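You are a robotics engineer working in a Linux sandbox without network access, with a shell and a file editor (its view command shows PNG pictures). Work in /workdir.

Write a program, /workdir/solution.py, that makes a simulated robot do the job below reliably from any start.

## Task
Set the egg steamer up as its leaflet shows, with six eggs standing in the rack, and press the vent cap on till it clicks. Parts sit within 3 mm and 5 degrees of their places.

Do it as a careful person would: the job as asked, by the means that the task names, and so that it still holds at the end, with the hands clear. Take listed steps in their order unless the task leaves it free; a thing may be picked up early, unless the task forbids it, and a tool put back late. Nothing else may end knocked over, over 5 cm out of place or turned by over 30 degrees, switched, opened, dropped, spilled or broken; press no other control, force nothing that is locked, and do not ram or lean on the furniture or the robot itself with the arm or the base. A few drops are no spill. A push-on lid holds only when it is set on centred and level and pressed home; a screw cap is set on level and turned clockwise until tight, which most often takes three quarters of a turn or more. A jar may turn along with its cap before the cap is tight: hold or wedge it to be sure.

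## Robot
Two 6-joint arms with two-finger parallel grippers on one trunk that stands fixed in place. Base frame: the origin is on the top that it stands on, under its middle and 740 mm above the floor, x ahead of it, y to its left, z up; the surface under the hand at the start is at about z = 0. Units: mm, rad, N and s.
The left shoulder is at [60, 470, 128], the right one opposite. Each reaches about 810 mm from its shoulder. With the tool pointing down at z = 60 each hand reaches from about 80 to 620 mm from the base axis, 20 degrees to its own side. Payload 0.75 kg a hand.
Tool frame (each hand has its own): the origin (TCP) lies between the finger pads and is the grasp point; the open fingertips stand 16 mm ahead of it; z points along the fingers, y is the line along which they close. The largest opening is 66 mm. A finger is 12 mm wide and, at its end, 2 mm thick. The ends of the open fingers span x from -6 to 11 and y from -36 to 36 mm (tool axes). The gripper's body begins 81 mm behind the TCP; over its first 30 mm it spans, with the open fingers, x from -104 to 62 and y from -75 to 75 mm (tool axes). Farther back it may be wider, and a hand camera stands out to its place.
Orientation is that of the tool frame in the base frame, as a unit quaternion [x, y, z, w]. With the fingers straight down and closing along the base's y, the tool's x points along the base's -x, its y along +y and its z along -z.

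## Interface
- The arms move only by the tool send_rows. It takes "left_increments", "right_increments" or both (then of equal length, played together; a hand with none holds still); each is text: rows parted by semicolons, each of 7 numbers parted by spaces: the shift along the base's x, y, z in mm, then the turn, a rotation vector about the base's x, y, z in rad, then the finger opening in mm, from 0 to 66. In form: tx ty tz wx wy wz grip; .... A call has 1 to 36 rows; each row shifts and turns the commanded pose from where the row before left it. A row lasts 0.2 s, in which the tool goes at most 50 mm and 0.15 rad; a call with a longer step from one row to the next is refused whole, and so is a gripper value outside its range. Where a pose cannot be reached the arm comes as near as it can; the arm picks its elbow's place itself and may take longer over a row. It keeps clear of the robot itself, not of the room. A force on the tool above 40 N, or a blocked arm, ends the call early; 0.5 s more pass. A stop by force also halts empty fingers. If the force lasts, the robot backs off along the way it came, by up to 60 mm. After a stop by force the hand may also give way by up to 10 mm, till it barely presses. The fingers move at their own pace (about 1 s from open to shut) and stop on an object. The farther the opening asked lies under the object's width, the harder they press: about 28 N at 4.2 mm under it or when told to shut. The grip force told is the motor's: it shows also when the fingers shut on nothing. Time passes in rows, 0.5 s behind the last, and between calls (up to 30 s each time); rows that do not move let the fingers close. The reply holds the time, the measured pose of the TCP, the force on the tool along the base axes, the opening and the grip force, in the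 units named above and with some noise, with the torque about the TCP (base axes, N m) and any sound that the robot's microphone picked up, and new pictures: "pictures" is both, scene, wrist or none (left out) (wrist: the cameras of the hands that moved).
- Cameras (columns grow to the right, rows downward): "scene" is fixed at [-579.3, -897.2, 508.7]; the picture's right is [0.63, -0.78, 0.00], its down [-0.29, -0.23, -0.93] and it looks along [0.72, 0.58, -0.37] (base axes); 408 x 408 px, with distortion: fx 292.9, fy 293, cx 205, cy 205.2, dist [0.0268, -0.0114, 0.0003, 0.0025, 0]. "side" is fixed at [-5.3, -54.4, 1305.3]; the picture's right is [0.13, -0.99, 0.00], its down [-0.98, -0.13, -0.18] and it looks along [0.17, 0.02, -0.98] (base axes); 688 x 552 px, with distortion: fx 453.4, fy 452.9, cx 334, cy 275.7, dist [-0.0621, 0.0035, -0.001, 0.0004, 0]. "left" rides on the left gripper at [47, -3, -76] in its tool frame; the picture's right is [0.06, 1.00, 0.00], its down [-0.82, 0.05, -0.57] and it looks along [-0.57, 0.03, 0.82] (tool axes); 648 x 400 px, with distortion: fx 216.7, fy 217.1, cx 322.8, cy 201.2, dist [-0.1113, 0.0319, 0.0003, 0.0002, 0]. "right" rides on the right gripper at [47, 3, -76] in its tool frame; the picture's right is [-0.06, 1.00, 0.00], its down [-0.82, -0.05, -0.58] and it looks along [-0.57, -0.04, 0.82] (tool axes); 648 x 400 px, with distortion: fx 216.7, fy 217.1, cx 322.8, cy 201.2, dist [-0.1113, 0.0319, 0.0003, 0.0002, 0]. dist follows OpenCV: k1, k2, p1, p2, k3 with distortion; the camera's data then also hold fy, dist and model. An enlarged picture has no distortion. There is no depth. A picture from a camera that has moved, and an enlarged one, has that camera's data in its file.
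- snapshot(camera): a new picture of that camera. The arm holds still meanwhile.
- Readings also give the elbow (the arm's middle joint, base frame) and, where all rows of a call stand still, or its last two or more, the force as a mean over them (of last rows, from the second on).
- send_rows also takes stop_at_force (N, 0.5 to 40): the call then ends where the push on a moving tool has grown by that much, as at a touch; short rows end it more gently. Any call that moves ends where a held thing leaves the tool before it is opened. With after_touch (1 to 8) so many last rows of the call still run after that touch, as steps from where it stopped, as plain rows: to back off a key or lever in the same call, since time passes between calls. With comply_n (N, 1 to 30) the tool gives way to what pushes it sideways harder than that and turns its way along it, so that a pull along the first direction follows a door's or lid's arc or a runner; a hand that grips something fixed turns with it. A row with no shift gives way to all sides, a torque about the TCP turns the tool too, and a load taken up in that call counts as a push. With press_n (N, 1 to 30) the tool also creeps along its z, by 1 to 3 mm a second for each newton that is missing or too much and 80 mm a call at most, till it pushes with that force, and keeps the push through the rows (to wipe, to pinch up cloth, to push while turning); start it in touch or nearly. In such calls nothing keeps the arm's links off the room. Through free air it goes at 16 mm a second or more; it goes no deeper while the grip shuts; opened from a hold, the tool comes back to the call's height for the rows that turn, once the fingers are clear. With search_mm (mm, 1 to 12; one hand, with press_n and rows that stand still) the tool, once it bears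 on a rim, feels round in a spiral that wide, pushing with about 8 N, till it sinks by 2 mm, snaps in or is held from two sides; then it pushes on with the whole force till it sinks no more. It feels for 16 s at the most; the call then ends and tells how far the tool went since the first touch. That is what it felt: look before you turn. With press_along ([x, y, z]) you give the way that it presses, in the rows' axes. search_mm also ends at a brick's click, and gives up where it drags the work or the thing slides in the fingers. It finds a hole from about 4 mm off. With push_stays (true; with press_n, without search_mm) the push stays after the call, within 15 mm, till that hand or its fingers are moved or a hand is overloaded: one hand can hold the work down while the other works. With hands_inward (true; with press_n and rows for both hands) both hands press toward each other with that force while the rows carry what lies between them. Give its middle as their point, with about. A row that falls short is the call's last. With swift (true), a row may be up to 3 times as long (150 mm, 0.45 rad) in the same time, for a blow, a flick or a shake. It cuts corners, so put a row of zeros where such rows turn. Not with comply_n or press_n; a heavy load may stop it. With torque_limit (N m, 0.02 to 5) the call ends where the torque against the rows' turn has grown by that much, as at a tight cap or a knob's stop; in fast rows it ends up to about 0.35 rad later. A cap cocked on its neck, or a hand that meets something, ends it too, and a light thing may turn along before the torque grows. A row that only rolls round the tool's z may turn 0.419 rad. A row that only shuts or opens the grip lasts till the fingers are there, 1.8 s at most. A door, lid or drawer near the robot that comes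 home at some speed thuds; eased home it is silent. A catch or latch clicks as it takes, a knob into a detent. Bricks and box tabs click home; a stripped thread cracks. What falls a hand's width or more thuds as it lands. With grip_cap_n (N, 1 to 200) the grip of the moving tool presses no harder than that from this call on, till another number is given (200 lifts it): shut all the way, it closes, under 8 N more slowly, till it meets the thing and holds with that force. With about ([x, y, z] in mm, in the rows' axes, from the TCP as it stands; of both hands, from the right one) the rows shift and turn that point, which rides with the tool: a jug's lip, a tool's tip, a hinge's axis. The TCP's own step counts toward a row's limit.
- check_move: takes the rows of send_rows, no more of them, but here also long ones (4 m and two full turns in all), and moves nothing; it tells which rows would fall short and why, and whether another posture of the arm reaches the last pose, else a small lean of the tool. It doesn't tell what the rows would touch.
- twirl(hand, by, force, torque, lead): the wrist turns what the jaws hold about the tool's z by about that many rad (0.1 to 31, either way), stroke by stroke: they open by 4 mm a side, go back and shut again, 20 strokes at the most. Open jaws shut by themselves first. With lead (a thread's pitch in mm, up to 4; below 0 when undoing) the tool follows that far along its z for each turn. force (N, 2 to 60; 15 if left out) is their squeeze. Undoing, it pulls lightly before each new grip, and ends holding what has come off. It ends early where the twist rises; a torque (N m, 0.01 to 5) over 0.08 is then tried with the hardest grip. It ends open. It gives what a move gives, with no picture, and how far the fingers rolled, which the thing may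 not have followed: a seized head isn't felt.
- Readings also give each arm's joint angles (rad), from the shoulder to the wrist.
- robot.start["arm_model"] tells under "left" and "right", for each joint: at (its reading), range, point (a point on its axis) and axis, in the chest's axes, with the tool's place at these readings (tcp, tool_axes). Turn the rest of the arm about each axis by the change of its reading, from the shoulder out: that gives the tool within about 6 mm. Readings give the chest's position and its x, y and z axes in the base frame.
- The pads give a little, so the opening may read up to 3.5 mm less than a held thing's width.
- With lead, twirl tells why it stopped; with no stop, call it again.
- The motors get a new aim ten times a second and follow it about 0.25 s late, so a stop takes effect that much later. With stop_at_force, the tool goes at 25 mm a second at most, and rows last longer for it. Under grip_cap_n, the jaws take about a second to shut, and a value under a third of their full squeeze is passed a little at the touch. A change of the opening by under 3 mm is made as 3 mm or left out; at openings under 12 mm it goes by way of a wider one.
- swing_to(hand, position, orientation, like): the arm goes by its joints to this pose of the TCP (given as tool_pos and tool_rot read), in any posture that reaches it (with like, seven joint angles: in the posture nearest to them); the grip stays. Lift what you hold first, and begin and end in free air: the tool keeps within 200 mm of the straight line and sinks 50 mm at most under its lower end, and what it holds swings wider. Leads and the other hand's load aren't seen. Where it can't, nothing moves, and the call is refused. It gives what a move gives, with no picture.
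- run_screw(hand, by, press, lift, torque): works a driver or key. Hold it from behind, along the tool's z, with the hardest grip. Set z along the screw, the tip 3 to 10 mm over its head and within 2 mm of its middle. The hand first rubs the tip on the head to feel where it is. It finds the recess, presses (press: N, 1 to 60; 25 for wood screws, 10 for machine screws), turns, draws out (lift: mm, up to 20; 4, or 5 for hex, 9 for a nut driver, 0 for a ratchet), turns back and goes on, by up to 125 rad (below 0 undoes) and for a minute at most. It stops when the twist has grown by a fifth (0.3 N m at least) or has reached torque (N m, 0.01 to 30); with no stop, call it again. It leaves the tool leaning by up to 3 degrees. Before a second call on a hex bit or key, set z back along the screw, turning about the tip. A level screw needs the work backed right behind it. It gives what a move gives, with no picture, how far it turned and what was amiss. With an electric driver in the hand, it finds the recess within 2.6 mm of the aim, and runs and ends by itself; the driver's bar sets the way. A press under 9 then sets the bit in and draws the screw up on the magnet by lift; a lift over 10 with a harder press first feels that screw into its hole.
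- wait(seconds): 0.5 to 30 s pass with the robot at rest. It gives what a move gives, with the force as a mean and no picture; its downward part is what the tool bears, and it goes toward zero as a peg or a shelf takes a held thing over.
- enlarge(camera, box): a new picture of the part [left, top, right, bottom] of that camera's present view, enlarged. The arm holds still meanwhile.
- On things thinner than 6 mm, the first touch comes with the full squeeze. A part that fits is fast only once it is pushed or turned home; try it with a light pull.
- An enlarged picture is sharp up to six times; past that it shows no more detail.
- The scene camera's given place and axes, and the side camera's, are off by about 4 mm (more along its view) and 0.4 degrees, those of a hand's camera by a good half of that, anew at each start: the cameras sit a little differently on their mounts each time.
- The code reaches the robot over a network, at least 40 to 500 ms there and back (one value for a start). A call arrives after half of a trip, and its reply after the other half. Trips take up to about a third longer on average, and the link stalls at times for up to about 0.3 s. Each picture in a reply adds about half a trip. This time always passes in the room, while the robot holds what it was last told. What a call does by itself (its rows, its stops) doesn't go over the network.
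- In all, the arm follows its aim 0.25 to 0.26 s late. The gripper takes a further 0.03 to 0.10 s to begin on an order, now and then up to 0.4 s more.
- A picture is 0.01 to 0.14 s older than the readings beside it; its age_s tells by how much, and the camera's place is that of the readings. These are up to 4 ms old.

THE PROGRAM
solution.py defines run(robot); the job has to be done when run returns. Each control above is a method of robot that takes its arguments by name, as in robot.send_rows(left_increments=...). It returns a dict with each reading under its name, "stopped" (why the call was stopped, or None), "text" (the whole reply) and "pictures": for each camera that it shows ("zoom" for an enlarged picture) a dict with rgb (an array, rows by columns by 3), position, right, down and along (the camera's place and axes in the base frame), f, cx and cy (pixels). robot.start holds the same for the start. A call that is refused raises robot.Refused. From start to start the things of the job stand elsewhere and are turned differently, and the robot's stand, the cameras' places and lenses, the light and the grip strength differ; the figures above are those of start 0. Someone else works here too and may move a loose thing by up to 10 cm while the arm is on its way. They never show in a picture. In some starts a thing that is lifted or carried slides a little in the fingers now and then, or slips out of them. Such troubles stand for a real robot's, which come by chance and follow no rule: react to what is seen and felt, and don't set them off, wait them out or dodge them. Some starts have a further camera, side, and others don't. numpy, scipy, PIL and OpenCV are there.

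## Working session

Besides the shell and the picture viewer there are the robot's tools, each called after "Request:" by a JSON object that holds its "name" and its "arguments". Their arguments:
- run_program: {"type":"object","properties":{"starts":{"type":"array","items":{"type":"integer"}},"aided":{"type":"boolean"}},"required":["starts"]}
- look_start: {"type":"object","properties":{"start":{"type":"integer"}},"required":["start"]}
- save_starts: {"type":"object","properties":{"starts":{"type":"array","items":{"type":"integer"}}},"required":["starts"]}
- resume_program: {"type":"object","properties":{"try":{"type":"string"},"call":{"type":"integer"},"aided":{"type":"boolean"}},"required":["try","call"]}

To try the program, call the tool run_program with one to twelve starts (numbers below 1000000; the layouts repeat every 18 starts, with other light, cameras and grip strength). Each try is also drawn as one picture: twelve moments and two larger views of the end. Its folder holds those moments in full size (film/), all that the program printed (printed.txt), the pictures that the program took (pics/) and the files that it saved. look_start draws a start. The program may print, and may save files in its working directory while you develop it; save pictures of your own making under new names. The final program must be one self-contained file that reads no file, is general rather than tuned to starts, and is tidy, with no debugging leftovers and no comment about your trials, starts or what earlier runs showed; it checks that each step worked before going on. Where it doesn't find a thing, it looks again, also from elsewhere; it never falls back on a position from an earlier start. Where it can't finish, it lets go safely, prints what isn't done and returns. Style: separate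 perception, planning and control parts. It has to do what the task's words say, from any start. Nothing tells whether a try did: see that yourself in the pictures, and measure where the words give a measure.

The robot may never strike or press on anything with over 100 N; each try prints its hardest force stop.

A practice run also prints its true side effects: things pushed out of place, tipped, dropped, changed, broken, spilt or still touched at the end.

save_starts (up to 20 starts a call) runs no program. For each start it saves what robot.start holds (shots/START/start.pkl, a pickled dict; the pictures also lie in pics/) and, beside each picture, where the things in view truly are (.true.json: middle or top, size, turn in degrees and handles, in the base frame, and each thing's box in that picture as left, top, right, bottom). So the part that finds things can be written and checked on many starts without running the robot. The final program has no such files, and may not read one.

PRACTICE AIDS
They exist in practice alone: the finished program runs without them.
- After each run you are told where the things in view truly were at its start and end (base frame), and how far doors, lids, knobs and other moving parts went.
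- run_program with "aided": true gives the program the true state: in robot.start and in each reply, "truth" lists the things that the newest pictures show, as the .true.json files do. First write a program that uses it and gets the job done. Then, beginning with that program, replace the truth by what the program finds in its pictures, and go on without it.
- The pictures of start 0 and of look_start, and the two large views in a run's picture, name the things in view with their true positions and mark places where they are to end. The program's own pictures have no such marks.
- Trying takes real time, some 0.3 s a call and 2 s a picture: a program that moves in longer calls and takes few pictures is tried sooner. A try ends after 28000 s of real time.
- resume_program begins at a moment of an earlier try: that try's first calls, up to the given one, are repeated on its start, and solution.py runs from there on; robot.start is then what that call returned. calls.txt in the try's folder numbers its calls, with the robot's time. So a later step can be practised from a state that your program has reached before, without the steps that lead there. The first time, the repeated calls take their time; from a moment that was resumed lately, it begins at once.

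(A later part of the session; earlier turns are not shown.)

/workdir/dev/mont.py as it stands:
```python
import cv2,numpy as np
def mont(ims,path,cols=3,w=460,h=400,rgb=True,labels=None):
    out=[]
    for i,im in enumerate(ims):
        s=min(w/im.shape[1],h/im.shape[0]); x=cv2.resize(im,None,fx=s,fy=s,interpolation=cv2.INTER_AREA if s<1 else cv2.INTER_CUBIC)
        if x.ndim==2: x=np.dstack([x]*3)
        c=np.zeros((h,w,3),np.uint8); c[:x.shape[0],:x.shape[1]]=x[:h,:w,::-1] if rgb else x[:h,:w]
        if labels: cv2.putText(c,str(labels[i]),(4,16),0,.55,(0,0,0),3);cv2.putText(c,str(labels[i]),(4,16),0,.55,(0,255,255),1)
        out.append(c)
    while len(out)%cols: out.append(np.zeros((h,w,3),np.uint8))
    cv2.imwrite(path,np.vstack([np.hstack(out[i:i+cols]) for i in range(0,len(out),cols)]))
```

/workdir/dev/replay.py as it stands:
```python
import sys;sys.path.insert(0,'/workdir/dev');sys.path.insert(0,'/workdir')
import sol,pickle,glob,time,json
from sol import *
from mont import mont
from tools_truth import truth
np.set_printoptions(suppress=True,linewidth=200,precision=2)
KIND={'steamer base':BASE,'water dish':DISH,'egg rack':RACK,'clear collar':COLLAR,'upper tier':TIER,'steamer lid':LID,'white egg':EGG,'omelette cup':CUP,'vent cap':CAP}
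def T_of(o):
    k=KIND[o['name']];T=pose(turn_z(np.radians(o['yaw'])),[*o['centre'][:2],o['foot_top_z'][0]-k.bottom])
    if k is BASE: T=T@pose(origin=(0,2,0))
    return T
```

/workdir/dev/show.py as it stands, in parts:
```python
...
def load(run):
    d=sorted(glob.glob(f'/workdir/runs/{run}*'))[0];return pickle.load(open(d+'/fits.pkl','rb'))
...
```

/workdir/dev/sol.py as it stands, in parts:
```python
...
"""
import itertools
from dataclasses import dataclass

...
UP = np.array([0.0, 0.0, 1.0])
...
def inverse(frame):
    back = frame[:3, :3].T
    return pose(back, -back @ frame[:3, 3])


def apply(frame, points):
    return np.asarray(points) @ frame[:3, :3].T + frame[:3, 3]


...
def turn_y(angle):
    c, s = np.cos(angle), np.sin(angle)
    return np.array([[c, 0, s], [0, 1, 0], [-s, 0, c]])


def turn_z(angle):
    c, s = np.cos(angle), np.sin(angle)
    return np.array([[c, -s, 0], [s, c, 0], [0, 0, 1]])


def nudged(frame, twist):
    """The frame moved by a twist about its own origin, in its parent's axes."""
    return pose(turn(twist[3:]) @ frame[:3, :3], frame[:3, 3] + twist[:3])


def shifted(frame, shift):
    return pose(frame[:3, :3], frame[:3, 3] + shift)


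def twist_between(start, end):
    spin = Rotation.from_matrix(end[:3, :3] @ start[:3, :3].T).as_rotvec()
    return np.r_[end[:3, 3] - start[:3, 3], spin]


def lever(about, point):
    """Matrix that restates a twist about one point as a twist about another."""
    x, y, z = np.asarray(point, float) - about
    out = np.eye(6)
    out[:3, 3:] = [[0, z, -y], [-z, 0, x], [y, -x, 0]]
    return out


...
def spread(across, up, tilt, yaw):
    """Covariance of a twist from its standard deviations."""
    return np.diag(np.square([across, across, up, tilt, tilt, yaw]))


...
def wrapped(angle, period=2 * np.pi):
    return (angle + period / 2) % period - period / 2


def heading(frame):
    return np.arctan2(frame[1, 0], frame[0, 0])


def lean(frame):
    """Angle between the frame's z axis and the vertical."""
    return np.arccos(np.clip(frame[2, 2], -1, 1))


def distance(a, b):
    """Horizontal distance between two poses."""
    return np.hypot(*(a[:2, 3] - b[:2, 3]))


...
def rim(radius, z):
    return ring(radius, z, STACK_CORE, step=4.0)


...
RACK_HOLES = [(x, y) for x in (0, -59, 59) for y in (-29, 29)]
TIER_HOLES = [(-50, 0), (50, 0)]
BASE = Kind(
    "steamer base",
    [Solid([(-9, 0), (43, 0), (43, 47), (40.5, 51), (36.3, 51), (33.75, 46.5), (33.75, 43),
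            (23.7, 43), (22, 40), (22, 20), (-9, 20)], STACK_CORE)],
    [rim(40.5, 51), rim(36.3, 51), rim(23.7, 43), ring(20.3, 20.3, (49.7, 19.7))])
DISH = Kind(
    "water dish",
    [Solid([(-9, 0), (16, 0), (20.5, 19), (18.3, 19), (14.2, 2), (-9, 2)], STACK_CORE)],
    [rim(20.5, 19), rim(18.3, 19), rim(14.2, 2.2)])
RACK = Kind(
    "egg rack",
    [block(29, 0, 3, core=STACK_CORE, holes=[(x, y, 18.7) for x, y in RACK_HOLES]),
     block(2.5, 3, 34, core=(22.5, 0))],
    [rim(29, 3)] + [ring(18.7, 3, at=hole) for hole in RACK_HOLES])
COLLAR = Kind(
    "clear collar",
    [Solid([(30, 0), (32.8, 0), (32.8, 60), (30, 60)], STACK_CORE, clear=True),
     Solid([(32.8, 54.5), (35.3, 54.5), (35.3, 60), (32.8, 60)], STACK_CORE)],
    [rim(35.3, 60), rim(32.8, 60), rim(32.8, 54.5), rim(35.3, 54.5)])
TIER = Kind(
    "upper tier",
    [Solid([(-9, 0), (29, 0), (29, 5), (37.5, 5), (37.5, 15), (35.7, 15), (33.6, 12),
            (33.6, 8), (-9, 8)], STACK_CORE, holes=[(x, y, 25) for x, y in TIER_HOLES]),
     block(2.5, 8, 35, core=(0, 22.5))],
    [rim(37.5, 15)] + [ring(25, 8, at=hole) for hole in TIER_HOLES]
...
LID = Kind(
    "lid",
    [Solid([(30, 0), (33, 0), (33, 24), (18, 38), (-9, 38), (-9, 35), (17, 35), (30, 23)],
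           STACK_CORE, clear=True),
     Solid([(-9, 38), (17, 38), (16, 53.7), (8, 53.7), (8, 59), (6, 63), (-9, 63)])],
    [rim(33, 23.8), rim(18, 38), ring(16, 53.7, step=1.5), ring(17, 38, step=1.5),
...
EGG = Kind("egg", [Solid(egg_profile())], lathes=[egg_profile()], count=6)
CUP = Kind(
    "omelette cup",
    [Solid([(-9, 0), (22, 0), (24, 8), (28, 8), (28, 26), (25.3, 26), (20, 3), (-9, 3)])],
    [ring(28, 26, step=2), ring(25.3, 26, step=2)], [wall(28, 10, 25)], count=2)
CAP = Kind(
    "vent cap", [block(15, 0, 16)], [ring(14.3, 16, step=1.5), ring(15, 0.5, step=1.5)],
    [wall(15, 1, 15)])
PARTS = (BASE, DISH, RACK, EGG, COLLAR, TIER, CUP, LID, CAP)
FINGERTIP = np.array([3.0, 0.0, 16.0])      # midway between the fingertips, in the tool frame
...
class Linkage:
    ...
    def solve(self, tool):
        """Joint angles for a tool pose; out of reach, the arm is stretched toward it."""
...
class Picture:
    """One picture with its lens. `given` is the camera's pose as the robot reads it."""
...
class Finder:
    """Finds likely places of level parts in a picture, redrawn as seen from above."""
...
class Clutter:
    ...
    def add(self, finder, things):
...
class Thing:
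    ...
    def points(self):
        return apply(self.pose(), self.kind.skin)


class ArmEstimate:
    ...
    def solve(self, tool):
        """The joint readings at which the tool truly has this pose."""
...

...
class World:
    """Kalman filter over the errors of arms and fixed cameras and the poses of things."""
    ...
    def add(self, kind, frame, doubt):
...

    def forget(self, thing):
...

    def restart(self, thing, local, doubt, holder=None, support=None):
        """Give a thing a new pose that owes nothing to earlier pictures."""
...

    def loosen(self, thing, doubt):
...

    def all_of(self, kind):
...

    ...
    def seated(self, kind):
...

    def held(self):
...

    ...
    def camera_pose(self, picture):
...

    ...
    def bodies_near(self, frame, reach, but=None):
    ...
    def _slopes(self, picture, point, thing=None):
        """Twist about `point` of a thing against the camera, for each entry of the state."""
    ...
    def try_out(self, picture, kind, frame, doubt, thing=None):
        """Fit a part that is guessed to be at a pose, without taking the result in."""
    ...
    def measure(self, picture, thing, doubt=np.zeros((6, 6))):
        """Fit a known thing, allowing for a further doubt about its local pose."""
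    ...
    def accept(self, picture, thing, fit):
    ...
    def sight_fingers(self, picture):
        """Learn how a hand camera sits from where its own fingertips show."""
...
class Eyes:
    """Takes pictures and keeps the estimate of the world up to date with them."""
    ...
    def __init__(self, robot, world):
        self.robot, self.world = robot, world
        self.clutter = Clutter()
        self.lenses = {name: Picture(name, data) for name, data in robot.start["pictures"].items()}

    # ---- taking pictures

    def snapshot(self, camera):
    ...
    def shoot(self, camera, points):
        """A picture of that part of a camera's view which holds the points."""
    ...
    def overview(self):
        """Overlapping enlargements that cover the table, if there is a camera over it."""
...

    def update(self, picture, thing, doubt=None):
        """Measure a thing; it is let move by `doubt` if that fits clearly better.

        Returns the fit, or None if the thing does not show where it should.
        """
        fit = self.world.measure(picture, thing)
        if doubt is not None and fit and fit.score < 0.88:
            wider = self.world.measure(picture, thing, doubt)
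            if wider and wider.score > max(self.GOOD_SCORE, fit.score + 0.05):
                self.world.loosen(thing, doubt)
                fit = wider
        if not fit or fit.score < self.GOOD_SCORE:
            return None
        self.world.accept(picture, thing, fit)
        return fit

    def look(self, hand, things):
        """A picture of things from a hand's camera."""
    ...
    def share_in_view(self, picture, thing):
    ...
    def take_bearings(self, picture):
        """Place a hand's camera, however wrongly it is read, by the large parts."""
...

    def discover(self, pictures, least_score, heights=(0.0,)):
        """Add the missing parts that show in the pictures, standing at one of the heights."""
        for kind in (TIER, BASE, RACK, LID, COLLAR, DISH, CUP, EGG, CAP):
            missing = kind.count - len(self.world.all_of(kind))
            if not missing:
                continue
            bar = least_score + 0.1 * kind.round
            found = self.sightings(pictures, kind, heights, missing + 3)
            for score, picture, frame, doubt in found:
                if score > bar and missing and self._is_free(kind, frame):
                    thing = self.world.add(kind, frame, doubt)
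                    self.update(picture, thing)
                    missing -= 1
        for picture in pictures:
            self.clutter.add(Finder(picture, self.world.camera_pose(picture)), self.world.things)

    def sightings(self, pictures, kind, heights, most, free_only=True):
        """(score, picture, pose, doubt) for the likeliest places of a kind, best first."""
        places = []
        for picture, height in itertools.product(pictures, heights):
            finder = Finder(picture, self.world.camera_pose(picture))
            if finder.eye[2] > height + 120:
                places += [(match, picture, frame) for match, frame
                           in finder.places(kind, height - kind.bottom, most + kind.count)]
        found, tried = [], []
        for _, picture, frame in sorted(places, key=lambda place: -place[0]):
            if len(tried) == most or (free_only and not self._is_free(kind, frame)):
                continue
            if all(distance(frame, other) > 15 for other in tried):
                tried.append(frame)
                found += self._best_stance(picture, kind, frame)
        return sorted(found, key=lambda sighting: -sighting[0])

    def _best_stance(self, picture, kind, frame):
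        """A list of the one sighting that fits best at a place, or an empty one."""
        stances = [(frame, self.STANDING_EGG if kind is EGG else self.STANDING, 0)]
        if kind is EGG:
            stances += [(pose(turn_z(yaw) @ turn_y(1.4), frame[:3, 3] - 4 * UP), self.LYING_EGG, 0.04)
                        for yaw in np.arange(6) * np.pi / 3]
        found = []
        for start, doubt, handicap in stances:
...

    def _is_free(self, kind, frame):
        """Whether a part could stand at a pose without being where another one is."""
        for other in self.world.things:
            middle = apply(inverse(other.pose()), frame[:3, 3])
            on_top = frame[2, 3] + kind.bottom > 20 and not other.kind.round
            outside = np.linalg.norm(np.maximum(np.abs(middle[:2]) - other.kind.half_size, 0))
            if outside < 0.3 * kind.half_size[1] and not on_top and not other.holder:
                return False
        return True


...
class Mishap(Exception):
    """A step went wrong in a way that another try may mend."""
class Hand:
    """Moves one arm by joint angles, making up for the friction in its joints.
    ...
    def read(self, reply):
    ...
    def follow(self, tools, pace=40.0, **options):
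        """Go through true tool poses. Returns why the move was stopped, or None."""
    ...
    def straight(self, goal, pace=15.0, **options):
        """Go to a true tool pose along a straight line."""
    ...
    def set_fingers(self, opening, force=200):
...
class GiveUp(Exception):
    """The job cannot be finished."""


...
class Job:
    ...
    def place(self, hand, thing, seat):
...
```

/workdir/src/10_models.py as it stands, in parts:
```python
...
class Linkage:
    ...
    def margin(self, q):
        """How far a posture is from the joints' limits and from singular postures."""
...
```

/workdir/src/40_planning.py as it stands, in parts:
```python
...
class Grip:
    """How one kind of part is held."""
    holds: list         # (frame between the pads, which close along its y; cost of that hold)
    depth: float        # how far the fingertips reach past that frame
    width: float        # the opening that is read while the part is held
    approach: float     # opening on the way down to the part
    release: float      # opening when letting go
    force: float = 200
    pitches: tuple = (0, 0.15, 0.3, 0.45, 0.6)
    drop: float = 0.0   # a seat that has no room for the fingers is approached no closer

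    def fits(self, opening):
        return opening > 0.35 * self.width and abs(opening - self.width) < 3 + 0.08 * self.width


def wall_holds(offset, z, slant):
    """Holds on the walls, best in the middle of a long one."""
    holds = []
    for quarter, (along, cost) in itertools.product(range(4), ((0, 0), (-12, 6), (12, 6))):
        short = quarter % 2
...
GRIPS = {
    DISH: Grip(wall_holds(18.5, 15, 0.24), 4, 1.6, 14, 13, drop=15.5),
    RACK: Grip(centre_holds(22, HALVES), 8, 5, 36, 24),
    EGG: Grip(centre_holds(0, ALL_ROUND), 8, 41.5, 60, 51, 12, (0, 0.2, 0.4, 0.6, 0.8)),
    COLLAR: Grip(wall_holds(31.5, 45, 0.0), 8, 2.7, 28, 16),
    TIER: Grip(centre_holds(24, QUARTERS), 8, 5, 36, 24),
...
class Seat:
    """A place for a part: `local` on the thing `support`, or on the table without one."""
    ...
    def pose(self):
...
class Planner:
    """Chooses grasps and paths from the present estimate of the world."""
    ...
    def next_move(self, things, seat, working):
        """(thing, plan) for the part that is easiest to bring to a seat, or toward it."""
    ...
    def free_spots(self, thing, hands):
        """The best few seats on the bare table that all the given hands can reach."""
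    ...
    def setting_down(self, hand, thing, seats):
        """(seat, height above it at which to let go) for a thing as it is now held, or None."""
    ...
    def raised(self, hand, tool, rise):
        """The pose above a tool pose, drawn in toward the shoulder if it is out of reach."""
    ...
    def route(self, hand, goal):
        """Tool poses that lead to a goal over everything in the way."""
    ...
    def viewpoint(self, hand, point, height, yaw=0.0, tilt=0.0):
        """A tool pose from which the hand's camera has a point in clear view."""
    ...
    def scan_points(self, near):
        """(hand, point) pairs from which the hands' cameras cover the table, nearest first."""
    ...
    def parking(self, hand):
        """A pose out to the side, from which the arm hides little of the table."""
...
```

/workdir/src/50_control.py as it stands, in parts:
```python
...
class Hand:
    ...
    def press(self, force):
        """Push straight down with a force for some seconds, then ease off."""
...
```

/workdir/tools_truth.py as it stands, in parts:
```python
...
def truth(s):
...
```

```bash
cd /workdir && python3 - <<'EOF'
import re
p='src/30_eyes.py';s=open(p).read()
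s=s.replace('''        self.lenses = {name: Picture(name, data) for name, data in robot.start["pictures"].items()}
''','''        self.lenses = {name: Picture(name, data) for name, data in robot.start["pictures"].items()}
        self.let_downs = []     # (kind, pose) of parts that were not there on a closer look
''')
s=s.replace('''    def update(self, picture, thing, doubt=None):
        """Measure a thing; it is let move by `doubt` if that fits clearly better.

        Returns the fit, or None if the thing does not show where it should.
        """''','''    def update(self, picture, thing, doubt=None, weakest=-1.0):
        """Measure a thing; it is let move by `doubt` if that fits clearly better.

        Returns the fit, or None if the thing does not show where it should.
        """''')
s=s.replace('''        if not fit or fit.score < self.GOOD_SCORE:
            return None
        self.world.accept(picture, thing, fit)
        return fit
''','''        if not fit or fit.score < self.GOOD_SCORE or fit.weakest < weakest:
            return None
        self.world.accept(picture, thing, fit)
        return fit

    def confirm(self, picture, thing):
        """Whether a loose part is wholly there on a close look, which also refines its pose."""
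        self.world.loosen(thing, spread(1, 0.1, 0.001, 0.01))
        weakest = 0.42 - 0.08 * self._let_downs_at(thing.kind, thing.pose())
        if self.update(picture, thing, spread(4, 2, 0.02, 0.05), weakest):
            return True
        self.let_downs.append((thing.kind, thing.pose()))
        return False

    def check_stance(self, picture, egg):
        """Tell anew, from close by, whether a loose egg stands or lies, and which way."""
        frame = egg.pose()
        upright = pose(origin=frame[:3, 3] + 4 * np.sin(lean(frame)) * UP)
        for _, _, found, doubt in self._best_stance(picture, EGG, upright, egg):
            if found[:3, 2] @ frame[:3, 2] < 0.8:
                self.world.restart(egg, found, doubt + spread(2, 0, 0, 0))

    def _let_downs_at(self, kind, frame):
        return sum(other is kind and distance(place, frame) < 15 for other, place in self.let_downs)
''')
a=s.index('    def discover(');b=s.index('    def _is_free(')
s=s[:a]+'''    def discover(self, pictures, least_score, heights=(0.0,)):
        """Add the missing parts that show in the pictures, standing at one of the heights."""
        for kind in (TIER, BASE, RACK, LID, COLLAR, DISH, CUP, EGG, CAP):
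            missing = kind.count - len(self.world.all_of(kind))
            found = self.sightings(pictures, kind, heights, missing + 3) if missing else []
            for score, picture, frame, doubt in found:
                score -= 0.1 * kind.round + 0.1 * self._let_downs_at(kind, frame)
                if score > least_score and missing and self._is_free(kind, frame):
                    self._anchor(picture, self.world.add(kind, frame, doubt))
                    missing -= 1
        for picture in pictures:
            self.clutter.add(Finder(picture, self.world.camera_pose(picture)), self.world.things)

    def rediscover_steamer(self, pictures, least_score):
        """Find the steamer, with all that is on it, by its topmost rim. Returns whether it showed."""
        stack = [thing for thing in self.world.things if thing.support or thing.kind is BASE]
        base = self.world.all_of(BASE)[0]
        top = max((thing for thing in stack if thing.kind in (BASE, COLLAR, TIER, LID)),
                  key=lambda thing: thing.pose()[2, 3])
        was = top.pose()
        self.world.things = [thing for thing in self.world.things if thing not in stack]
        found = self.sightings(pictures, top.kind, [was[2, 3]], 3)
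        self.world.things += stack
        if not found or found[0][0] < least_score:
            return False
        _, picture, frame, doubt = found[0]
        yaw = wrapped(heading(frame) - heading(was), np.pi)
        motion = pose(turn_z(yaw), (*frame[:2, 3], 0)) @ pose(origin=(*-was[:2, 3], 0))
        self.world.restart(base, motion @ base.local, doubt)
        self.update(picture, top)
        self.world.loosen(base, doubt)
        return True

    def _anchor(self, picture, thing):
        """Tie a new thing to the camera that found it, whose errors it shares."""
        fit = self.world.measure(picture, thing)
        self.world.loosen(thing, spread(40, 0, 0, 0.3 * (not thing.kind.round)))
        if fit:
            self.world.accept(picture, thing, fit)

    def sightings(self, pictures, kind, heights, most):
        """(score, picture, pose, doubt) for the likeliest free places of a kind, best first."""
        places = []
        for picture, height in itertools.product(pictures, heights):
            finder = Finder(picture, self.world.camera_pose(picture))
            if finder.eye[2] > height + 120:
                places += [(match, picture, frame) for match, frame
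                           in finder.places(kind, height - kind.bottom, most + kind.count)]
        found, tried = [], []
        for _, picture, frame in sorted(places, key=lambda place: -place[0]):
            new = all(np.linalg.norm((frame - other)[:3, 3]) > 15 for other in tried)
            if new and len(tried) < most and self._is_free(kind, frame):
                tried.append(frame)
                sighting = self._best_stance(picture, kind, frame)
                if sighting and sighting[0][0] > 0.33 and (kind.round or picture.camera != "side"):
                    close = self.shoot(picture.camera, apply(frame, kind.skin))
                    sighting = self._best_stance(close, kind, frame)
                found += sighting
        return sorted(found, key=lambda sighting: -sighting[0])

    def _best_stance(self, picture, kind, frame, thing=None):
        """A list of the one sighting that fits best at a place, or an empty one."""
        stances = [(frame, self.STANDING_EGG if kind is EGG else self.STANDING, 0)]
        if kind is EGG:
            stances += [(pose(turn_z(yaw) @ turn_y(1.4), frame[:3, 3] - 4 * UP), self.LYING_EGG, 0.04)
                        for yaw in np.arange(6) * np.pi / 3]
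        found = []
        for start, doubt, handicap in stances:
            fit = self.world.try_out(picture, kind, start, doubt, thing)
            if fit and fit.seen > 0.45:
                strain = fit.twist @ np.linalg.solve(doubt + spread(12, 6, 0.03, 0.05), fit.twist)
                score = (fit.score + fit.weakest) / 2 - handicap - 0.01 * strain
                level = np.r_[fit.twist[:2], 0, fit.twist[3:] * (handicap > 0, handicap > 0, 1)]
                found.append((score, picture, nudged(start, level), doubt))
                if score > 0.8 and not handicap:
                    break
        return sorted(found, key=lambda sighting: -sighting[0])[:1]

'''+s[b:]
open(p,'w').write(s)
p='src/22_finding.py';s=open(p).read()
open(p,'w').write(s)
p='src/40_planning.py';s=open(p).read()
s=s.replace('''    drop: float = 0.0   # a seat that has no room for the fingers is approached no closer
''','''    drop: float = 0.0   # a seat that has no room for the fingers is approached no closer
    play: float = 0.04  # by how much the part may turn as the fingers take it
''')
s=s.replace("(0, 0.2, 0.4, 0.6, 0.8)),","(0, 0.2, 0.4, 0.6, 0.8), play=0.01),")
s=s.replace('''        return opening > 0.35 * self.width and abs(opening - self.width) < 3 + 0.08 * self.width
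''','''        return opening > 0.35 * self.width and abs(opening - self.width) < 3 + 0.08 * self.width

    def doubt(self, local, shift, spin):
        """Covariance of a held part's pose `local` if it may shift and turn between the pads."""
        pivot = lever(FINGERTIP - self.depth * UP, local[:3, 3])
        return pivot @ spread(shift, shift, spin, spin) @ pivot.T
''')
open(p,'w').write(s)
EOF
cat > src/60_job.py <<'EOF'
# =============================================================================
# The job
# =============================================================================

class GiveUp(Exception):
    """The job cannot be finished."""


@dataclass(frozen=True)
class Step:
    """One part to be set on another, at a spot in that one's frame."""
    kind: Kind
    support: Kind
    spot: tuple
    tolerance: float = 1.8      # a part that sits farther off is taken up and set again


STEPS = (
    Step(DISH, BASE, (0, 0, 21.3), 2.4),
    Step(RACK, BASE, (0, 0, 43.0), 0.9),    # the collar has to fit round it
    *(Step(EGG, RACK, (*hole, 15.6), 2.4) for hole in RACK_HOLES),
    Step(COLLAR, BASE, (0, 0, 43.0)),
    Step(TIER, COLLAR, (0, 0, 53.5)),
    *(Step(CUP, TIER, (*hole, 3.5), 2.2) for hole in TIER_HOLES),
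    Step(LID, TIER, (0, 0, 11.0)),
    Step(CAP, LID, (0, 0, 54.5), 2.2),
)


class Arms:
    """Lets one hand at a time, `hand`, work over the table while the other is parked."""

    def __init__(self, robot, world, planner):
        self.world, self.planner = world, planner
        self.hands = {name: Hand(robot, world, name) for name in world.arms}
        self.out = list(self.hands.values())
        self.hand = self.out[0]

    def travel(self, goal):
        self.hand.follow(self.planner.route(self.hand.name, goal), 30 if self.world.held() else 44)

    def view(self, point, height, yaw=0.0, tilt=0.0):
        self.travel(self.planner.viewpoint(self.hand.name, point, height, yaw, tilt))

    def withdraw(self):
        """Rise from among the parts with empty fingers, and let them open on the next move."""
        tool = self.hand.arm.tool()
        self.hand.straight(self.planner.raised(self.hand.name, tool, 45), 12)
        self.hand.opening = 66.0

    def park(self, but=None):
        for hand in [hand for hand in self.out if hand.name != but]:
            self.hand = hand
            self.travel(self.planner.parking(hand.name))
            self.out.remove(hand)

    def use(self, name):
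        self.park(but=name)
        self.hand = self.hands[name]
        self.out = [self.hand]
        return self.hand


class Search:
    """Looks round for parts, from the likeliest place to everywhere."""

    SCORES = (0.55, 0.45)       # what counts as found, in the first round and in the last

    def __init__(self, world, eyes, planner, arms):
        self.world, self.eyes, self.planner, self.arms = world, eyes, planner, arms
        self.lead = None        # where something was last seen
        self.calibrated = set()

    def _view(self, hand, point, height, yaw=0.0, tilt=0.0):
        self.arms.use(hand)
        self.arms.view(point, height, yaw, tilt)
        picture = self.eyes.snapshot(hand)
        self.eyes.take_bearings(picture)
        return picture

    def _pictures(self, height):
        """One set of pictures after the other, which in the end cover the table."""
        lead, self.lead = self.lead, None
        if lead is not None:
            yield [self._view(self.arms.hand.name, lead * (1, 1, 0), 300 + height)]
        self.arms.park()
        yield self.eyes.overview()
        for hand, point in self.planner.scan_points(np.zeros(3) if lead is None else lead):
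            yield [self._view(hand, point, 370)]

    def calibrate(self, hand):
        """Learn an arm's errors, once, by looking at the large parts from several postures."""
        if hand in self.calibrated:
            return
        side = np.sign(self.world.arms[hand].linkage.shoulder[1])
        large = [thing.pose()[:3, 3] for thing in self.world.things if not thing.kind.round]
        middle = np.mean(large, 0) * (1, 1, 0) + (0, 130 * side, 0)
        for height, yaw, tilt in ((340, 0.0, 0.35), (300, 1.1 * side, 0.1), (290, -0.9 * side, 0.2)):
            self._view(hand, middle, height, yaw, tilt)
        self.calibrated.add(hand)

    def survey(self):
        """Look until every part has been seen or the whole table has been looked at."""
        for pictures in self._pictures(0):
            self.eyes.discover(pictures, self.SCORES[0])
            if all(len(self.world.all_of(kind)) == kind.count for kind in PARTS):
                return

    def loose(self, kind, height=0.0):
        """The loose parts of a kind; they are looked for on the table and at `height`."""
        for score in self.SCORES:
            pictures = self._pictures(height)
            while not self.world.loose(kind) and (batch := next(pictures, None)) is not None:
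                self.eyes.discover(batch, score, {0.0, height})
        if not self.world.loose(kind):
            raise GiveUp("no %s was found" % kind.name)
        return self.world.loose(kind)

    def steamer(self):
        """Find the steamer again after it has been moved."""
        base = self.world.all_of(BASE)[0]
        self.world.loosen(base, spread(8, 0, 0, 0.05))
        for score in self.SCORES:
            self.lead = base.pose()[:3, 3]
            if any(self.eyes.rediscover_steamer(pictures, score) for pictures in self._pictures(100)):
                return
        raise GiveUp("the steamer was not found again")

    def lose(self, thing):
        self.lead = thing.pose()[:3, 3]
        self.world.forget(thing)


class Job:
    """Works through the leaflet's steps, checking each and trying again where it failed."""

    MOST_TRIES = 9

    def __init__(self, robot):
        self.world = World(robot.start)
        self.eyes = Eyes(robot, self.world)
        self.planner = Planner(self.world, self.eyes.clutter)
        self.arms = Arms(robot, self.world, self.planner)
        self.search = Search(self.world, self.eyes, self.planner, self.arms)
        self.tries, self.placings = Counter(), Counter()
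        self.surveyed = self.steamer_lost = self.clicked = False

    # ---- the state of the work

    def seat_of(self, step):
        return Seat(self.world.all_of(step.support)[0], pose(origin=step.spot))

    def open_steps(self):
        return [step for step in STEPS if not any(
            distance(thing.local, pose(origin=step.spot)) < 15 for thing in self.world.seated(step.kind))]

    def sits_well(self, thing, step):
        """Whether a part is in its place; more is allowed the oftener it has been set."""
        local = inverse(self.seat_of(step).pose()) @ thing.pose()
        allowance = 0.3 * max(0, self.placings[step] - 1)
        skew = 0 if thing.kind.round else abs(wrapped(heading(local), np.pi))
        sideways = np.hypot(*local[:2, 3]) + 0.5 * skew * thing.kind.half_size[0]
        rocking = lean(local) * max(thing.kind.half_size[1], 20)
        return sideways < step.tolerance + allowance and max(abs(local[2, 3]), rocking) < 2.0 + allowance

    # ---- looking

    def sight_steamer(self, picture, support):
        """Measure the base and a part on it, as far as they show."""
        base = self.world.all_of(BASE)[0]
        found, missed = False, False
        for thing, doubt in {support: spread(1, 0.5, 0.005, 0.01), base: spread(4, 0, 0, 0.03)}.items():
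            share = self.eyes.share_in_view(picture, thing)
            if share > 0.15:
                fit = self.eyes.update(picture, thing, doubt)
                found, missed = found or bool(fit), missed or (share > 0.45 and not fit)
        if missed and not found:
            self.steamer_lost = True
            raise Mishap("the steamer is not where it was")

    def sight_load(self, thing, support=None):
        """Check that a part is still held, and measure it together with what it is to go on."""
        hand, grip = self.arms.hand, GRIPS[thing.kind]
        if not grip.fits(hand.arm.opening):
            raise Mishap("the %s is no longer held" % thing.kind.name)
        picture = self.eyes.look(hand.name, [thing, support or thing])
        self.world.loosen(thing, grip.doubt(thing.local, 0.4, 0.2 * grip.play))
        self.eyes.update(picture, thing, grip.doubt(thing.local, 4, 0.15))
        if support:
            self.sight_steamer(picture, support)

    def inspect(self, step):
        """Look at the parts of the kind just set. Those that sit badly count as loose again."""
        seat = self.seat_of(step)
        middle = seat.support.pose()[:3, 3] + (step.spot[2] + step.kind.top) * UP
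        unseen = self.world.seated(step.kind)
        for yaw in (0.0, 1.2):
            self.arms.view(middle, middle[2] + 165, yaw)
            picture = self.eyes.look(self.arms.hand.name, unseen + self.world.all_of(BASE))
            self.sight_steamer(picture, seat.support)
            unseen = [thing for thing in unseen
                      if not self.eyes.update(picture, thing, spread(6, 5, 0.08, 0.06))]
            if not unseen:
                break
        for thing in self.world.seated(step.kind):
            if thing in unseen:
                self.search.lose(thing)
            elif not any(self.sits_well(thing, other) for other in STEPS if other.kind is step.kind):
                self.world.restart(thing, thing.pose(), spread(1.5, 1, 0.01, 0.015))
        if step in self.open_steps():
            raise Mishap("the %s is not in its place" % step.kind.name)

    # ---- picking and placing

    def sight_loose(self, thing, first):
        """Look closely at a part that is about to be picked."""
        expected = thing.pose()
        picture = self.eyes.look(self.arms.hand.name, [thing])
        if first and thing.kind is EGG:
            self.eyes.check_stance(picture, thing)
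        if not self.eyes.confirm(picture, thing):
            self.search.lose(thing)
            raise Mishap("the %s is not where it was seen" % thing.kind.name)
        if expected[:3, 2] @ thing.pose()[:3, 2] < 0.98:
            raise Mishap("the %s does not stand as was thought" % thing.kind.name)

    def pick(self, thing, plan):
        hand, grip = self.arms.hand, GRIPS[thing.kind]
        afar = thing.pose() @ plan.grasp @ pose(origin=-90 * UP)
        self.arms.travel(self.planner.raised(hand.name, afar, 0))
        self.sight_loose(thing, first=True)
        hand.set_fingers(grip.approach)
        tool = thing.pose() @ plan.grasp
        height = thing.points()[:, 2].max() + 6 - apply(tool, FINGERTIP)[2]
        hand.settle(self.planner.raised(hand.name, tool, height), 2.5, 4, tries=2, pace=20)
        self.sight_loose(thing, first=False)
        self.planner.bad_grasps.append(tool)
        hand.settle(thing.pose() @ plan.grasp, 1.0, 1.2, tries=4)
        hand.set_fingers(0, grip.force)
        if not grip.fits(hand.arm.opening):
            hand.set_fingers(grip.approach)
            raise Mishap("the fingers did not close on the %s as they should" % thing.kind.name)
        self.planner.bad_grasps.pop()
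        local = inverse(hand.arm.tool()) @ thing.pose()
        self.world.restart(thing, local, grip.doubt(local, 1.5, grip.play), holder=hand.arm)
        hand.straight(shifted(hand.arm.tool(), 35 * UP), 10)
        self.sight_load(thing)

    def lower(self, thing, seats):
        """Bring the held part down to one of the seats, and return that seat."""
        hand = self.arms.hand

        def choose():
            chosen = self.planner.setting_down(hand.name, thing, seats)
            if not chosen:
                raise Mishap("the %s cannot be set down as it is held" % thing.kind.name)
            return chosen

        def goal(height):
            return shifted(seat.pose() @ inverse(thing.local), height * UP)

        def settle(height, across, up, tries, pace=15):
            hand.settle(goal(drop + height), across, up, tries, pace, thing.local[:3, 3],
                        max(60, thing.kind.radius))

        seat, drop = choose()
        self.arms.travel(self.planner.raised(hand.name, goal(68), 0))
        self.sight_load(thing, seat.support)
        settle(16, 2.0, 3.0, tries=2)
        self.sight_load(thing, seat.support)
        settle(7, 0.6, 2.0, tries=4)
        self.sight_load(thing, seat.support)
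        settle(7, 0.5, 2.0, tries=3)
        settle(0, 0.6, 1.0, tries=3, pace=6)
        return seat

    def release(self, thing, seat):
        self.arms.hand.set_fingers(GRIPS[thing.kind].release)
        doubt = spread(1.5, 1, min(0.03, 1 / thing.kind.half_size[1]), 0.015)
        self.world.restart(thing, seat.local, doubt, support=seat.support)
        self.world.loosen(self.world.all_of(BASE)[0], spread(0.2, 0, 0, 0.001))
        self.arms.withdraw()

    def press_cap(self):
        """Press the cap down, harder each time, until it clicks."""
        hand = self.arms.hand
        for force in (12, 20, 30):
            if not hand.clicks:
                hand.press(force)
        self.clicked = bool(hand.clicks)

    def put_aside(self, thing):
        """Free the hand after a mishap: put the part on the table, if it is still held."""
        hand = self.arms.hand
        if GRIPS[thing.kind].fits(hand.arm.opening):
            self.release(thing, self.lower(thing, self.planner.free_spots(thing, {hand.name})))
        else:
            self.search.lose(thing)
            self.arms.withdraw()

    # ---- the steps

    def advance(self, step):
        """Bring a part to its place, or to where the other hand can take it there."""
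        seat = self.seat_of(step)
        things = self.search.loose(step.kind, seat.pose()[2, 3] + step.kind.bottom)
        thing, plan = self.planner.next_move(things, seat, self.arms.hand.name)
        if not plan:
            self.search.lose(things[0])
            raise Mishap("no way was found to take the " + step.kind.name)
        self.search.calibrate(plan.hand)
        hand = self.arms.use(plan.hand)
        self.pick(thing, plan)
        hand.clicks = 0
        seat = self.lower(thing, [plan.seat])
        if seat.support and step.kind is CAP:
            self.press_cap()
        self.release(thing, seat)
        if seat.support:
            self.placings[step] += 1
            self.inspect(step)

    def attempt(self, step):
        """Do whatever is needed next on the way to a step."""
        if not self.surveyed:
            self.search.survey()
            self.search.loose(BASE)
            self.surveyed = True
        if self.world.held():
            self.put_aside(self.world.held())
        if self.steamer_lost:
            self.search.steamer()
            self.steamer_lost = False
        self.advance(step)

    def work(self):
        for hand in self.world.arms:
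            self.world.sight_fingers(self.eyes.lenses[hand])
        while self.open_steps():
            step = self.open_steps()[0]
            self.tries[step] += 1
            if self.tries[step] > self.MOST_TRIES:
                raise GiveUp("the %s could not be set in its place" % step.kind.name)
            try:
                self.attempt(step)
            except Mishap as mishap:
                print("Trying again, as %s." % mishap)
                if not self.world.held():
                    with contextlib.suppress(Mishap):
                        self.arms.withdraw()
        if not self.clicked:
            raise GiveUp("the vent cap was not heard to click")

    def leave(self):
        """Put down whatever is held and take the hands away."""
        for _ in range(3):
            with contextlib.suppress(Mishap):
                if self.world.held():
                    self.put_aside(self.world.held())
                self.arms.park()
                return


def run(robot):
    job = Job(robot)
    try:
        job.work()
        print("The steamer is set up and its vent cap has clicked.")
    except GiveUp as reason:
        missing = [step.kind.name for step in job.open_steps()] or ["the click of the vent cap"]
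        print("Stopped, as %s. Not done: %s." % (reason, ", ".join(missing)))
    job.leave()
EOF
python3 - <<'EOF'
p='/workdir/src/00_geometry.py';s=open(p).read()
s=s.replace("import itertools\nfrom dataclasses","import contextlib\nimport itertools\nfrom collections import Counter\nfrom dataclasses")
open(p,'w').write(s)
EOF
cat > dev/hook.py <<'EOF'


# ---------------- DEV HOOK (not part of the final program) ----------------
import pickle, time, sys, traceback, builtins
np.set_printoptions(suppress=True, linewidth=200, precision=1)
_KIND={'steamer base':BASE,'water dish':DISH,'egg rack':RACK,'clear collar':COLLAR,'upper tier':TIER,'steamer lid':LID,'white egg':EGG,'omelette cup':CUP,'vent cap':CAP}
_DEV=open('dev.txt','w')
_G=dict(t=0,calls=0,pic=0,truth=[],job=None)
_OPT=globals().get('_OPT',{})
def print(*a,**k):
    builtins.print('%4d|%4.0f'%(_G['calls'],_G['t']),*a,file=_DEV,flush=True)
    if not str(a[0]).startswith(' '): builtins.print(*[str(x)[:230] for x in a])
_LOG=[];_MOV=[];_PICS={};_TRUTH=[]
class _Robot:
    def __init__(s,r):
        s.r=r;s.Refused=r.Refused;s.start=dict(r.start)
        if _OPT.get('noside'): s.start['pictures']={k:v for k,v in r.start['pictures'].items() if k!='side'}
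    def __getattr__(s,n):
        def f(**k):
            r=getattr(s.r,n)(**k);_G['calls']+=1;_G['t']=r.get('t',_G['t']);_G['reply']=r
            if r.get('pictures'):
                _G['truth']=r.get('truth',[]);_TRUTH.append((_G['calls'],_G['t'],_G['truth']))
                for d in r['pictures'].values(): d['call']=_G['calls'];d['truth']=_G['truth']
            extra=[x for x in r if x not in('stopped','text','t','pictures','truth') and not x.startswith(('left','right','chest'))]
            if r.get('stopped') or extra or 'press_n' in k: print('   REPLY',extra,r['text'][:900].replace('\n',' / '))
            return r
        return f
_pinit=Picture.__init__
def _pi(p,c,d):
    _pinit(p,c,d);p.n=d.get('call',0);p.truth=d.get('truth',[]);p.data={k:v for k,v in d.items() if k not in('rgb','truth')}
Picture.__init__=_pi
def _true(p,kind,T):
    c=[o for o in p.truth if _KIND.get(o['name']) is kind]
    if not c: return ''
    o=min(c,key=lambda o:np.hypot(*(np.array(o['centre'][:2])-T[:2,3])))
    mid=apply(T,(0,-2*(kind is BASE),(kind.top+kind.bottom)/2))
    return ' | err %s lean %.0f true tilt %s yawerr %.1f'%(mid-o['centre'],np.degrees(lean(T)),o.get('tilt'),0 if kind.round else np.degrees(wrapped(heading(T)-np.radians(o['yaw']),np.pi)))
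_try=World.try_out
def _tryout(W,p,kind,frame,doubt,thing=None):
    sl=W._slopes(p,frame[:3,3],thing);S=sl@W.covariance@sl.T+doubt;f=_try(W,p,kind,frame,doubt,thing)
    if p.n not in _PICS: _PICS[p.n]=dict(p.data,rgb=cv2.imencode('.jpg',p.rgb,[1,97])[1],truth=p.truth)
    a=W.arms.get(p.camera)
    _LOG.append(dict(n=p.n,cam=p.camera,camT=W.camera_pose(p),tool=a and a.tool(),q=a and a.q,opening=a and a.opening,kind=kind.name,T0=frame,S=S,held=bool(thing and thing.holder),known=bool(thing),
        T=nudged(frame,f.twist) if f else None,score=f and f.score,weakest=f and f.weakest,seen=f and f.seen,bodies=[(k.name,T) for k,T in W.bodies_near(frame,kind.radius+70,thing)]))
    if thing: print('      #%d %s %s%s%s'%(p.n,p.camera,kind.name,' held' if thing.holder else '',' wide' if np.any(doubt) else ''),'none' if f is None else 'sc %.2f wk %.2f seen %.2f %s %s'%(f.score,f.weakest,f.seen,f.twist[:3],np.degrees(f.twist[3:])))
    return f
World.try_out=_tryout
_acc=World.accept
def _accept(W,p,t,f):
    _acc(W,p,t,f);s=_true(p,t.kind,t.pose())
    if s: print('         ->',t.kind.name,s)
World.accept=_accept
_sg=Eyes.sightings
def _sightings(E,ps,kind,*a):
    r=_sg(E,ps,kind,*a)
    for sc,p,T,_ in r:
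        if sc>.3: print('    sighting #%d %s %.2f %s lean %.0f%s'%(p.n,kind.name,sc,T[:3,3].round(),np.degrees(lean(T)),_true(p,kind,T)))
    return r
Eyes.sightings=_sightings
_drive=Hand._drive
def _drv(h,path,pace):
    q0,c0=h.arm.q.copy(),h.command.copy();_drive(h,path,pace)
    _MOV.append(dict(h=h.name,q0=q0,c0=c0,goal=path[-1],q=h.arm.q.copy(),c=h.command.copy(),err=twist_between(h.arm.tool(path[-1]),h.arm.tool()),way=twist_between(h.arm.tool(q0),h.arm.tool(path[-1])),F=_G['reply'][h.name+'_contact_force'],t=_G['t'],call=_G['calls']))
Hand._drive=_drv
_settle=Hand.settle
def _set(h,goal,across,up,tries,pace=15.,point=(0,0,0),radius=30.):
    c=_G['calls'];r=_settle(h,goal,across,up,tries,pace,point,radius);e=twist_between(goal,h.arm.tool())
    print('      settle %.1f/%.1f calls %d left %.1f'%(across,up,_G['calls']-c,r),apply(h.arm.tool(),point)-apply(goal,point),np.degrees(e[3:]),'F',_G['reply'].get(h.name+'_contact_force'))
    return r
Hand.settle=_set
_sf=Hand.set_fingers
def _setf(h,*a,**k):
    _sf(h,*a,**k);print('      fingers',a,h.arm.opening,_G['reply'][h.name+'_grasp_force'])
Hand.set_fingers=_setf
_nm=Planner.next_move
def _next(P,things,seat,w):
    t,p=_nm(P,things,seat,w)
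    if p: print(' PLAN',t.kind.name,t.pose()[:3,3].round(),p.hand,'cost %.1f tilt %.2f'%(p.cost,np.pi-lean(t.pose()@p.grasp)),'' if p.seat.support else 'RELAY %s'%p.seat.local[:3,3])
    return t,p
Planner.next_move=_next
_ins=Job.inspect
def _inspect(J,step):
    try: _ins(J,step)
    finally:
        S=J.seat_of(step).pose()
        for t in J.world.all_of(step.kind):
            L=inverse(S)@t.pose()
            if distance(L,pose())<25: print(' SEATED' if t.support else ' OFF',t.kind.name,L[:3,3],'lean %.1f yaw %.1f'%(np.degrees(lean(L)),0 if t.kind.round else np.degrees(wrapped(heading(L),np.pi))))
Job.inspect=_inspect
_run=run
def run(robot):
    t0=time.process_time()
    try: _run(_Robot(robot))
    except Exception: builtins.print(traceback.format_exc()[-900:]);print('  '+traceback.format_exc())
    pickle.dump((_LOG,_PICS,_TRUTH),open('fits.pkl','wb'));pickle.dump(_MOV,open('moves.pkl','wb'));print('cpu %.0f t %.0f calls %d'%(time.process_time()-t0,_G['t'],_G['calls']))
EOF
rm dev/aided.py; ./build.sh dev/hook.py; cat tmp/p1.py; python3 -m pyflakes dev/sol.py 2>&1 | head
```

```text
import sys;sys.path.insert(0,'dev')
from replay import *
s=3;st=pickle.load(open(f'shots/{s}/start.pkl','rb'));W=World(st)
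for o in truth(s):
    if o['name'] in KIND: W.add(KIND[o['name']],T_of(o),spread(1,1,.01,.01))
P=Planner(W,Clutter());base=W.all_of(BASE)[0]
def inst(kind,sup,spots=((0,0),)):
    for spot in spots:
        seat=Seat(sup,pose(origin=(*spot,SEAT_HEIGHTS[kind])));th=[t for t in W.all_of(kind) if not t.seated][0];t0=time.time()
        pl=P.transfer(th,[seat],['left','right']);a=W.arms[pl.hand]
        print(kind.name,pl.hand,round(pl.cost,1),a.solve(th.local@pl.grasp),a.solve(pl.seat.pose()@pl.grasp),'%.2f'%(time.time()-t0))
        th.local=pl.seat.pose();th.seated=True
    return th
inst(DISH,base);r=inst(RACK,base);inst(EGG,r,RACK_HOLES);c=inst(COLLAR,base);t=inst(TIER,c);inst(CUP,t,TIER_HOLES);l=inst(LID,t);inst(CAP,l)
python3.13: No module named pyflakes
```

```bash
cd /workdir && cat > tmp/p1.py <<'EOF'
import sys;sys.path.insert(0,'/workdir/dev')
from replay import *
from multiprocessing import Pool
def one(s):
    st=pickle.load(open(f'shots/{s}/start.pkl','rb'))
    class R: start=st
    J=Job(R);W=J.world;P=J.planner;J.eyes.clutter.views+=1
    for o in truth(s):
        if o['name'] in KIND:
            T=T_of(o)
            if o['tilt']>45: T=pose(turn_z(np.arctan2(T[1,3]-470,T[0,3]-60))@turn_y(np.radians(o['tilt'])),(*T[:2,3],21.7))
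            W.add(KIND[o['name']],T,spread(1,1,.01,.01))
    out='s%d '%s;work='left';t0=time.process_time();n=0
    def go(hand,goal):
        a=W.arms[hand];r=P.route(hand,goal);qs=[a.solve(t) for t in r];m=min(a.linkage.margin(q) for q in qs);a.q=qs[-1]
        return '!m%.2f'%m if m<-0.0 else ''
    while J.open_steps() and n<24:
        n+=1;step=J.open_steps()[0];seat=J.seat_of(step);th,pl=P.next_move(W.loose(step.kind),seat,work)
        if not pl: out+='NO PLAN '+step.kind.name;break
        work=pl.hand;a=W.arms[work];w=go(work,P.raised(work,th.pose()@pl.grasp@pose(origin=-90*UP),0))
        tilt=np.pi-lean(th.pose()@pl.grasp);a.q=a.solve(shifted(th.pose()@pl.grasp,35*UP));W.restart(th,inverse(pl.grasp),np.eye(6),holder=a)
        se,drop=P.setting_down(work,th,[pl.seat]);w+=go(work,P.raised(work,shifted(se.pose()@pl.grasp,68*UP),0))
        W.restart(th,se.local,np.eye(6),support=se.support)
        if se.support:
            mid=se.support.pose()[:3,3]+(step.spot[2]+step.kind.top)*UP
            for yaw in(0,1.2): w+=go(work,P.viewpoint(work,mid,mid[2]+165,yaw))
        out+='%s:%s%.0f%s%s%s '%(step.kind.name.split()[-1][:4],work[0],pl.cost,'/%.1f'%tilt if tilt>.1 else '','' if se.support else ' RELAY%s'%se.local[:2,3].astype(int),w)
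    return out+'%.0fs'%(time.process_time()-t0)
if __name__=='__main__': print('\n'.join(Pool(2).map(one,[int(a) for a in sys.argv[1:]] or range(18))))
EOF
OMP_NUM_THREADS=1 python3 tmp/p1.py
```

```text
s0 dish:r15/0.2 rack:r6/0.2 egg:r4 egg:r5 egg:r14/0.4 egg:r15/0.4 egg:l18 RELAY[200  50] egg:r7 egg:l17/0.4 coll:r6 tier:r2 cup:r3 cup:r3 lid:r2 cap:r2 21s
s1 dish:l11/0.2 rack:l2 egg:l4 egg:l4 egg:l4 egg:l4 egg:l4 egg:l6 coll:r6 tier:r2 cup:r6/0.2 cup:r3 lid:l8/0.2 cap:r8/0.2 5s
s2 dish:r14/0.2 rack:r9/0.3 egg:l18 RELAY[225  25] egg:r7 egg:l18 RELAY[200  50] egg:r7 egg:l18 RELAY[275  25] egg:r7 egg:l18 RELAY[275  25] egg:r7 egg:l18/0.4 egg:l14/0.4 coll:r6 tier:r2 cup:r3 cup:r3 lid:r2 cap:r2 32s
s3 dish:l15/0.2 rack:l2 egg:l4 egg:l4 egg:l4 egg:l4 egg:l4 egg:l8/0.2 coll:r6 tier:r2 cup:r6/0.2 cup:r3 lid:r9/0.3 cap:r5/0.2 6s
s4 dish:l11/0.2 rack:l2 egg:l4 egg:l7 egg:l4 egg:l4 egg:l4 egg:l4 coll:r6 tier:r2 cup:r3 cup:r7 lid:r9/0.3 cap:r3 5s
s5 dish:l11/0.2 rack:l2 egg:l4 egg:l4 egg:l4 egg:l4 egg:l4 egg:l8/0.2 coll:r6 tier:r3 cup:r3 cup:r6/0.2 lid:l8/0.2 cap:r10/0.2 5s
s6 dish:l11/0.2 rack:l2 egg:l4 egg:l4 egg:l4 egg:l4 egg:l4 egg:l8 coll:r6 tier:r2 cup:r3 cup:r6/0.2 lid:l8/0.2 cap:r9/0.2 6s
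s7 dish:l13/0.3 rack:l2 egg:l4 egg:l4 egg:l4 egg:l4 egg:l10/0.2 egg:l18/0.4 coll:r6 tier:r2 cup:r3 cup:r3 lid:r2 cap:r10 7s
s8 dish:l11/0.2 rack:l2 egg:l4 egg:l5 egg:l4 egg:l4 egg:l8/0.2 egg:l4 coll:r6 tier:r2 cup:r3 cup:r3 lid:r3 cap:r7 6s
s9 dish:l11/0.2 rack:l2 egg:l4 egg:l4 egg:l4 egg:l4 egg:l4 egg:l7 coll:r6 tier:r5/0.2 cup:r3 cup:r6/0.2 lid:l5 cap:r12/0.3 6s
s10 dish:l11/0.2 rack:l2 egg:l4 egg:l5 egg:l4 egg:l4 egg:l4 egg:l24/0.7 coll:r6 tier:r2 cup:r3 cup:r3 lid:r2 cap:r6/0.2 17s
s11 dish:l11/0.2 rack:l2 egg:l4 egg:l5 egg:l4 egg:l4 egg:l4 egg:l8/0.2 coll:r6 tier:r2 cup:r3 cup:r3 lid:l8/0.2 cap:r5 3s
s12 dish:l11/0.2 rack:l2 egg:l4 egg:l4 egg:l4 egg:l7 egg:l6 egg:l4 coll:r6 tier:r2 cup:r3 cup:r3 lid:r5/0.2 cap:r3 4s
s13 dish:l11/0.2!m-0.16 rack:l18 RELAY[225  75] rack:r5 egg:l17/0.4 egg:l8/0.2 egg:l14/0.4 egg:l8/0.2 egg:l20 RELAY[275  25] egg:r7 egg:l11/0.2 coll:r6 tier:r2 cup:r3 cup:r3 lid:r2 cap:r2 15s
s14 dish:l11/0.2 rack:l2 egg:l5 egg:l4 egg:l4 egg:l4 egg:l4 egg:l7 coll:r6 tier:r2 cup:r10/0.3 cup:r3 lid:l5 cap:r8/0.2 7s
s15 dish:l12/0.3 rack:l9/0.3 egg:r11/0.2 egg:l18 RELAY[150  75] egg:r7 egg:l7 egg:l4 egg:l19 RELAY[150  50] egg:r7 egg:l18 RELAY[175  75] egg:r7 coll:r3 tier:r2 cup:r3 cup:r3 lid:r2 cap:r2 19s
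s16 dish:l11/0.2 rack:l2 egg:l4 egg:l8/0.2 egg:l4 egg:l4 egg:l8/0.2 egg:l15/0.4 coll:r6 tier:r2 cup:r3 cup:r3 lid:r3 cap:r2 6s
s17 dish:l11/0.2 rack:l2 egg:l4 egg:l5 egg:l4 egg:l4 egg:l4 egg:l11/0.2 coll:r6 tier:r2 cup:r3 cup:r3 lid:r5/0.2 cap:r2 5s
```

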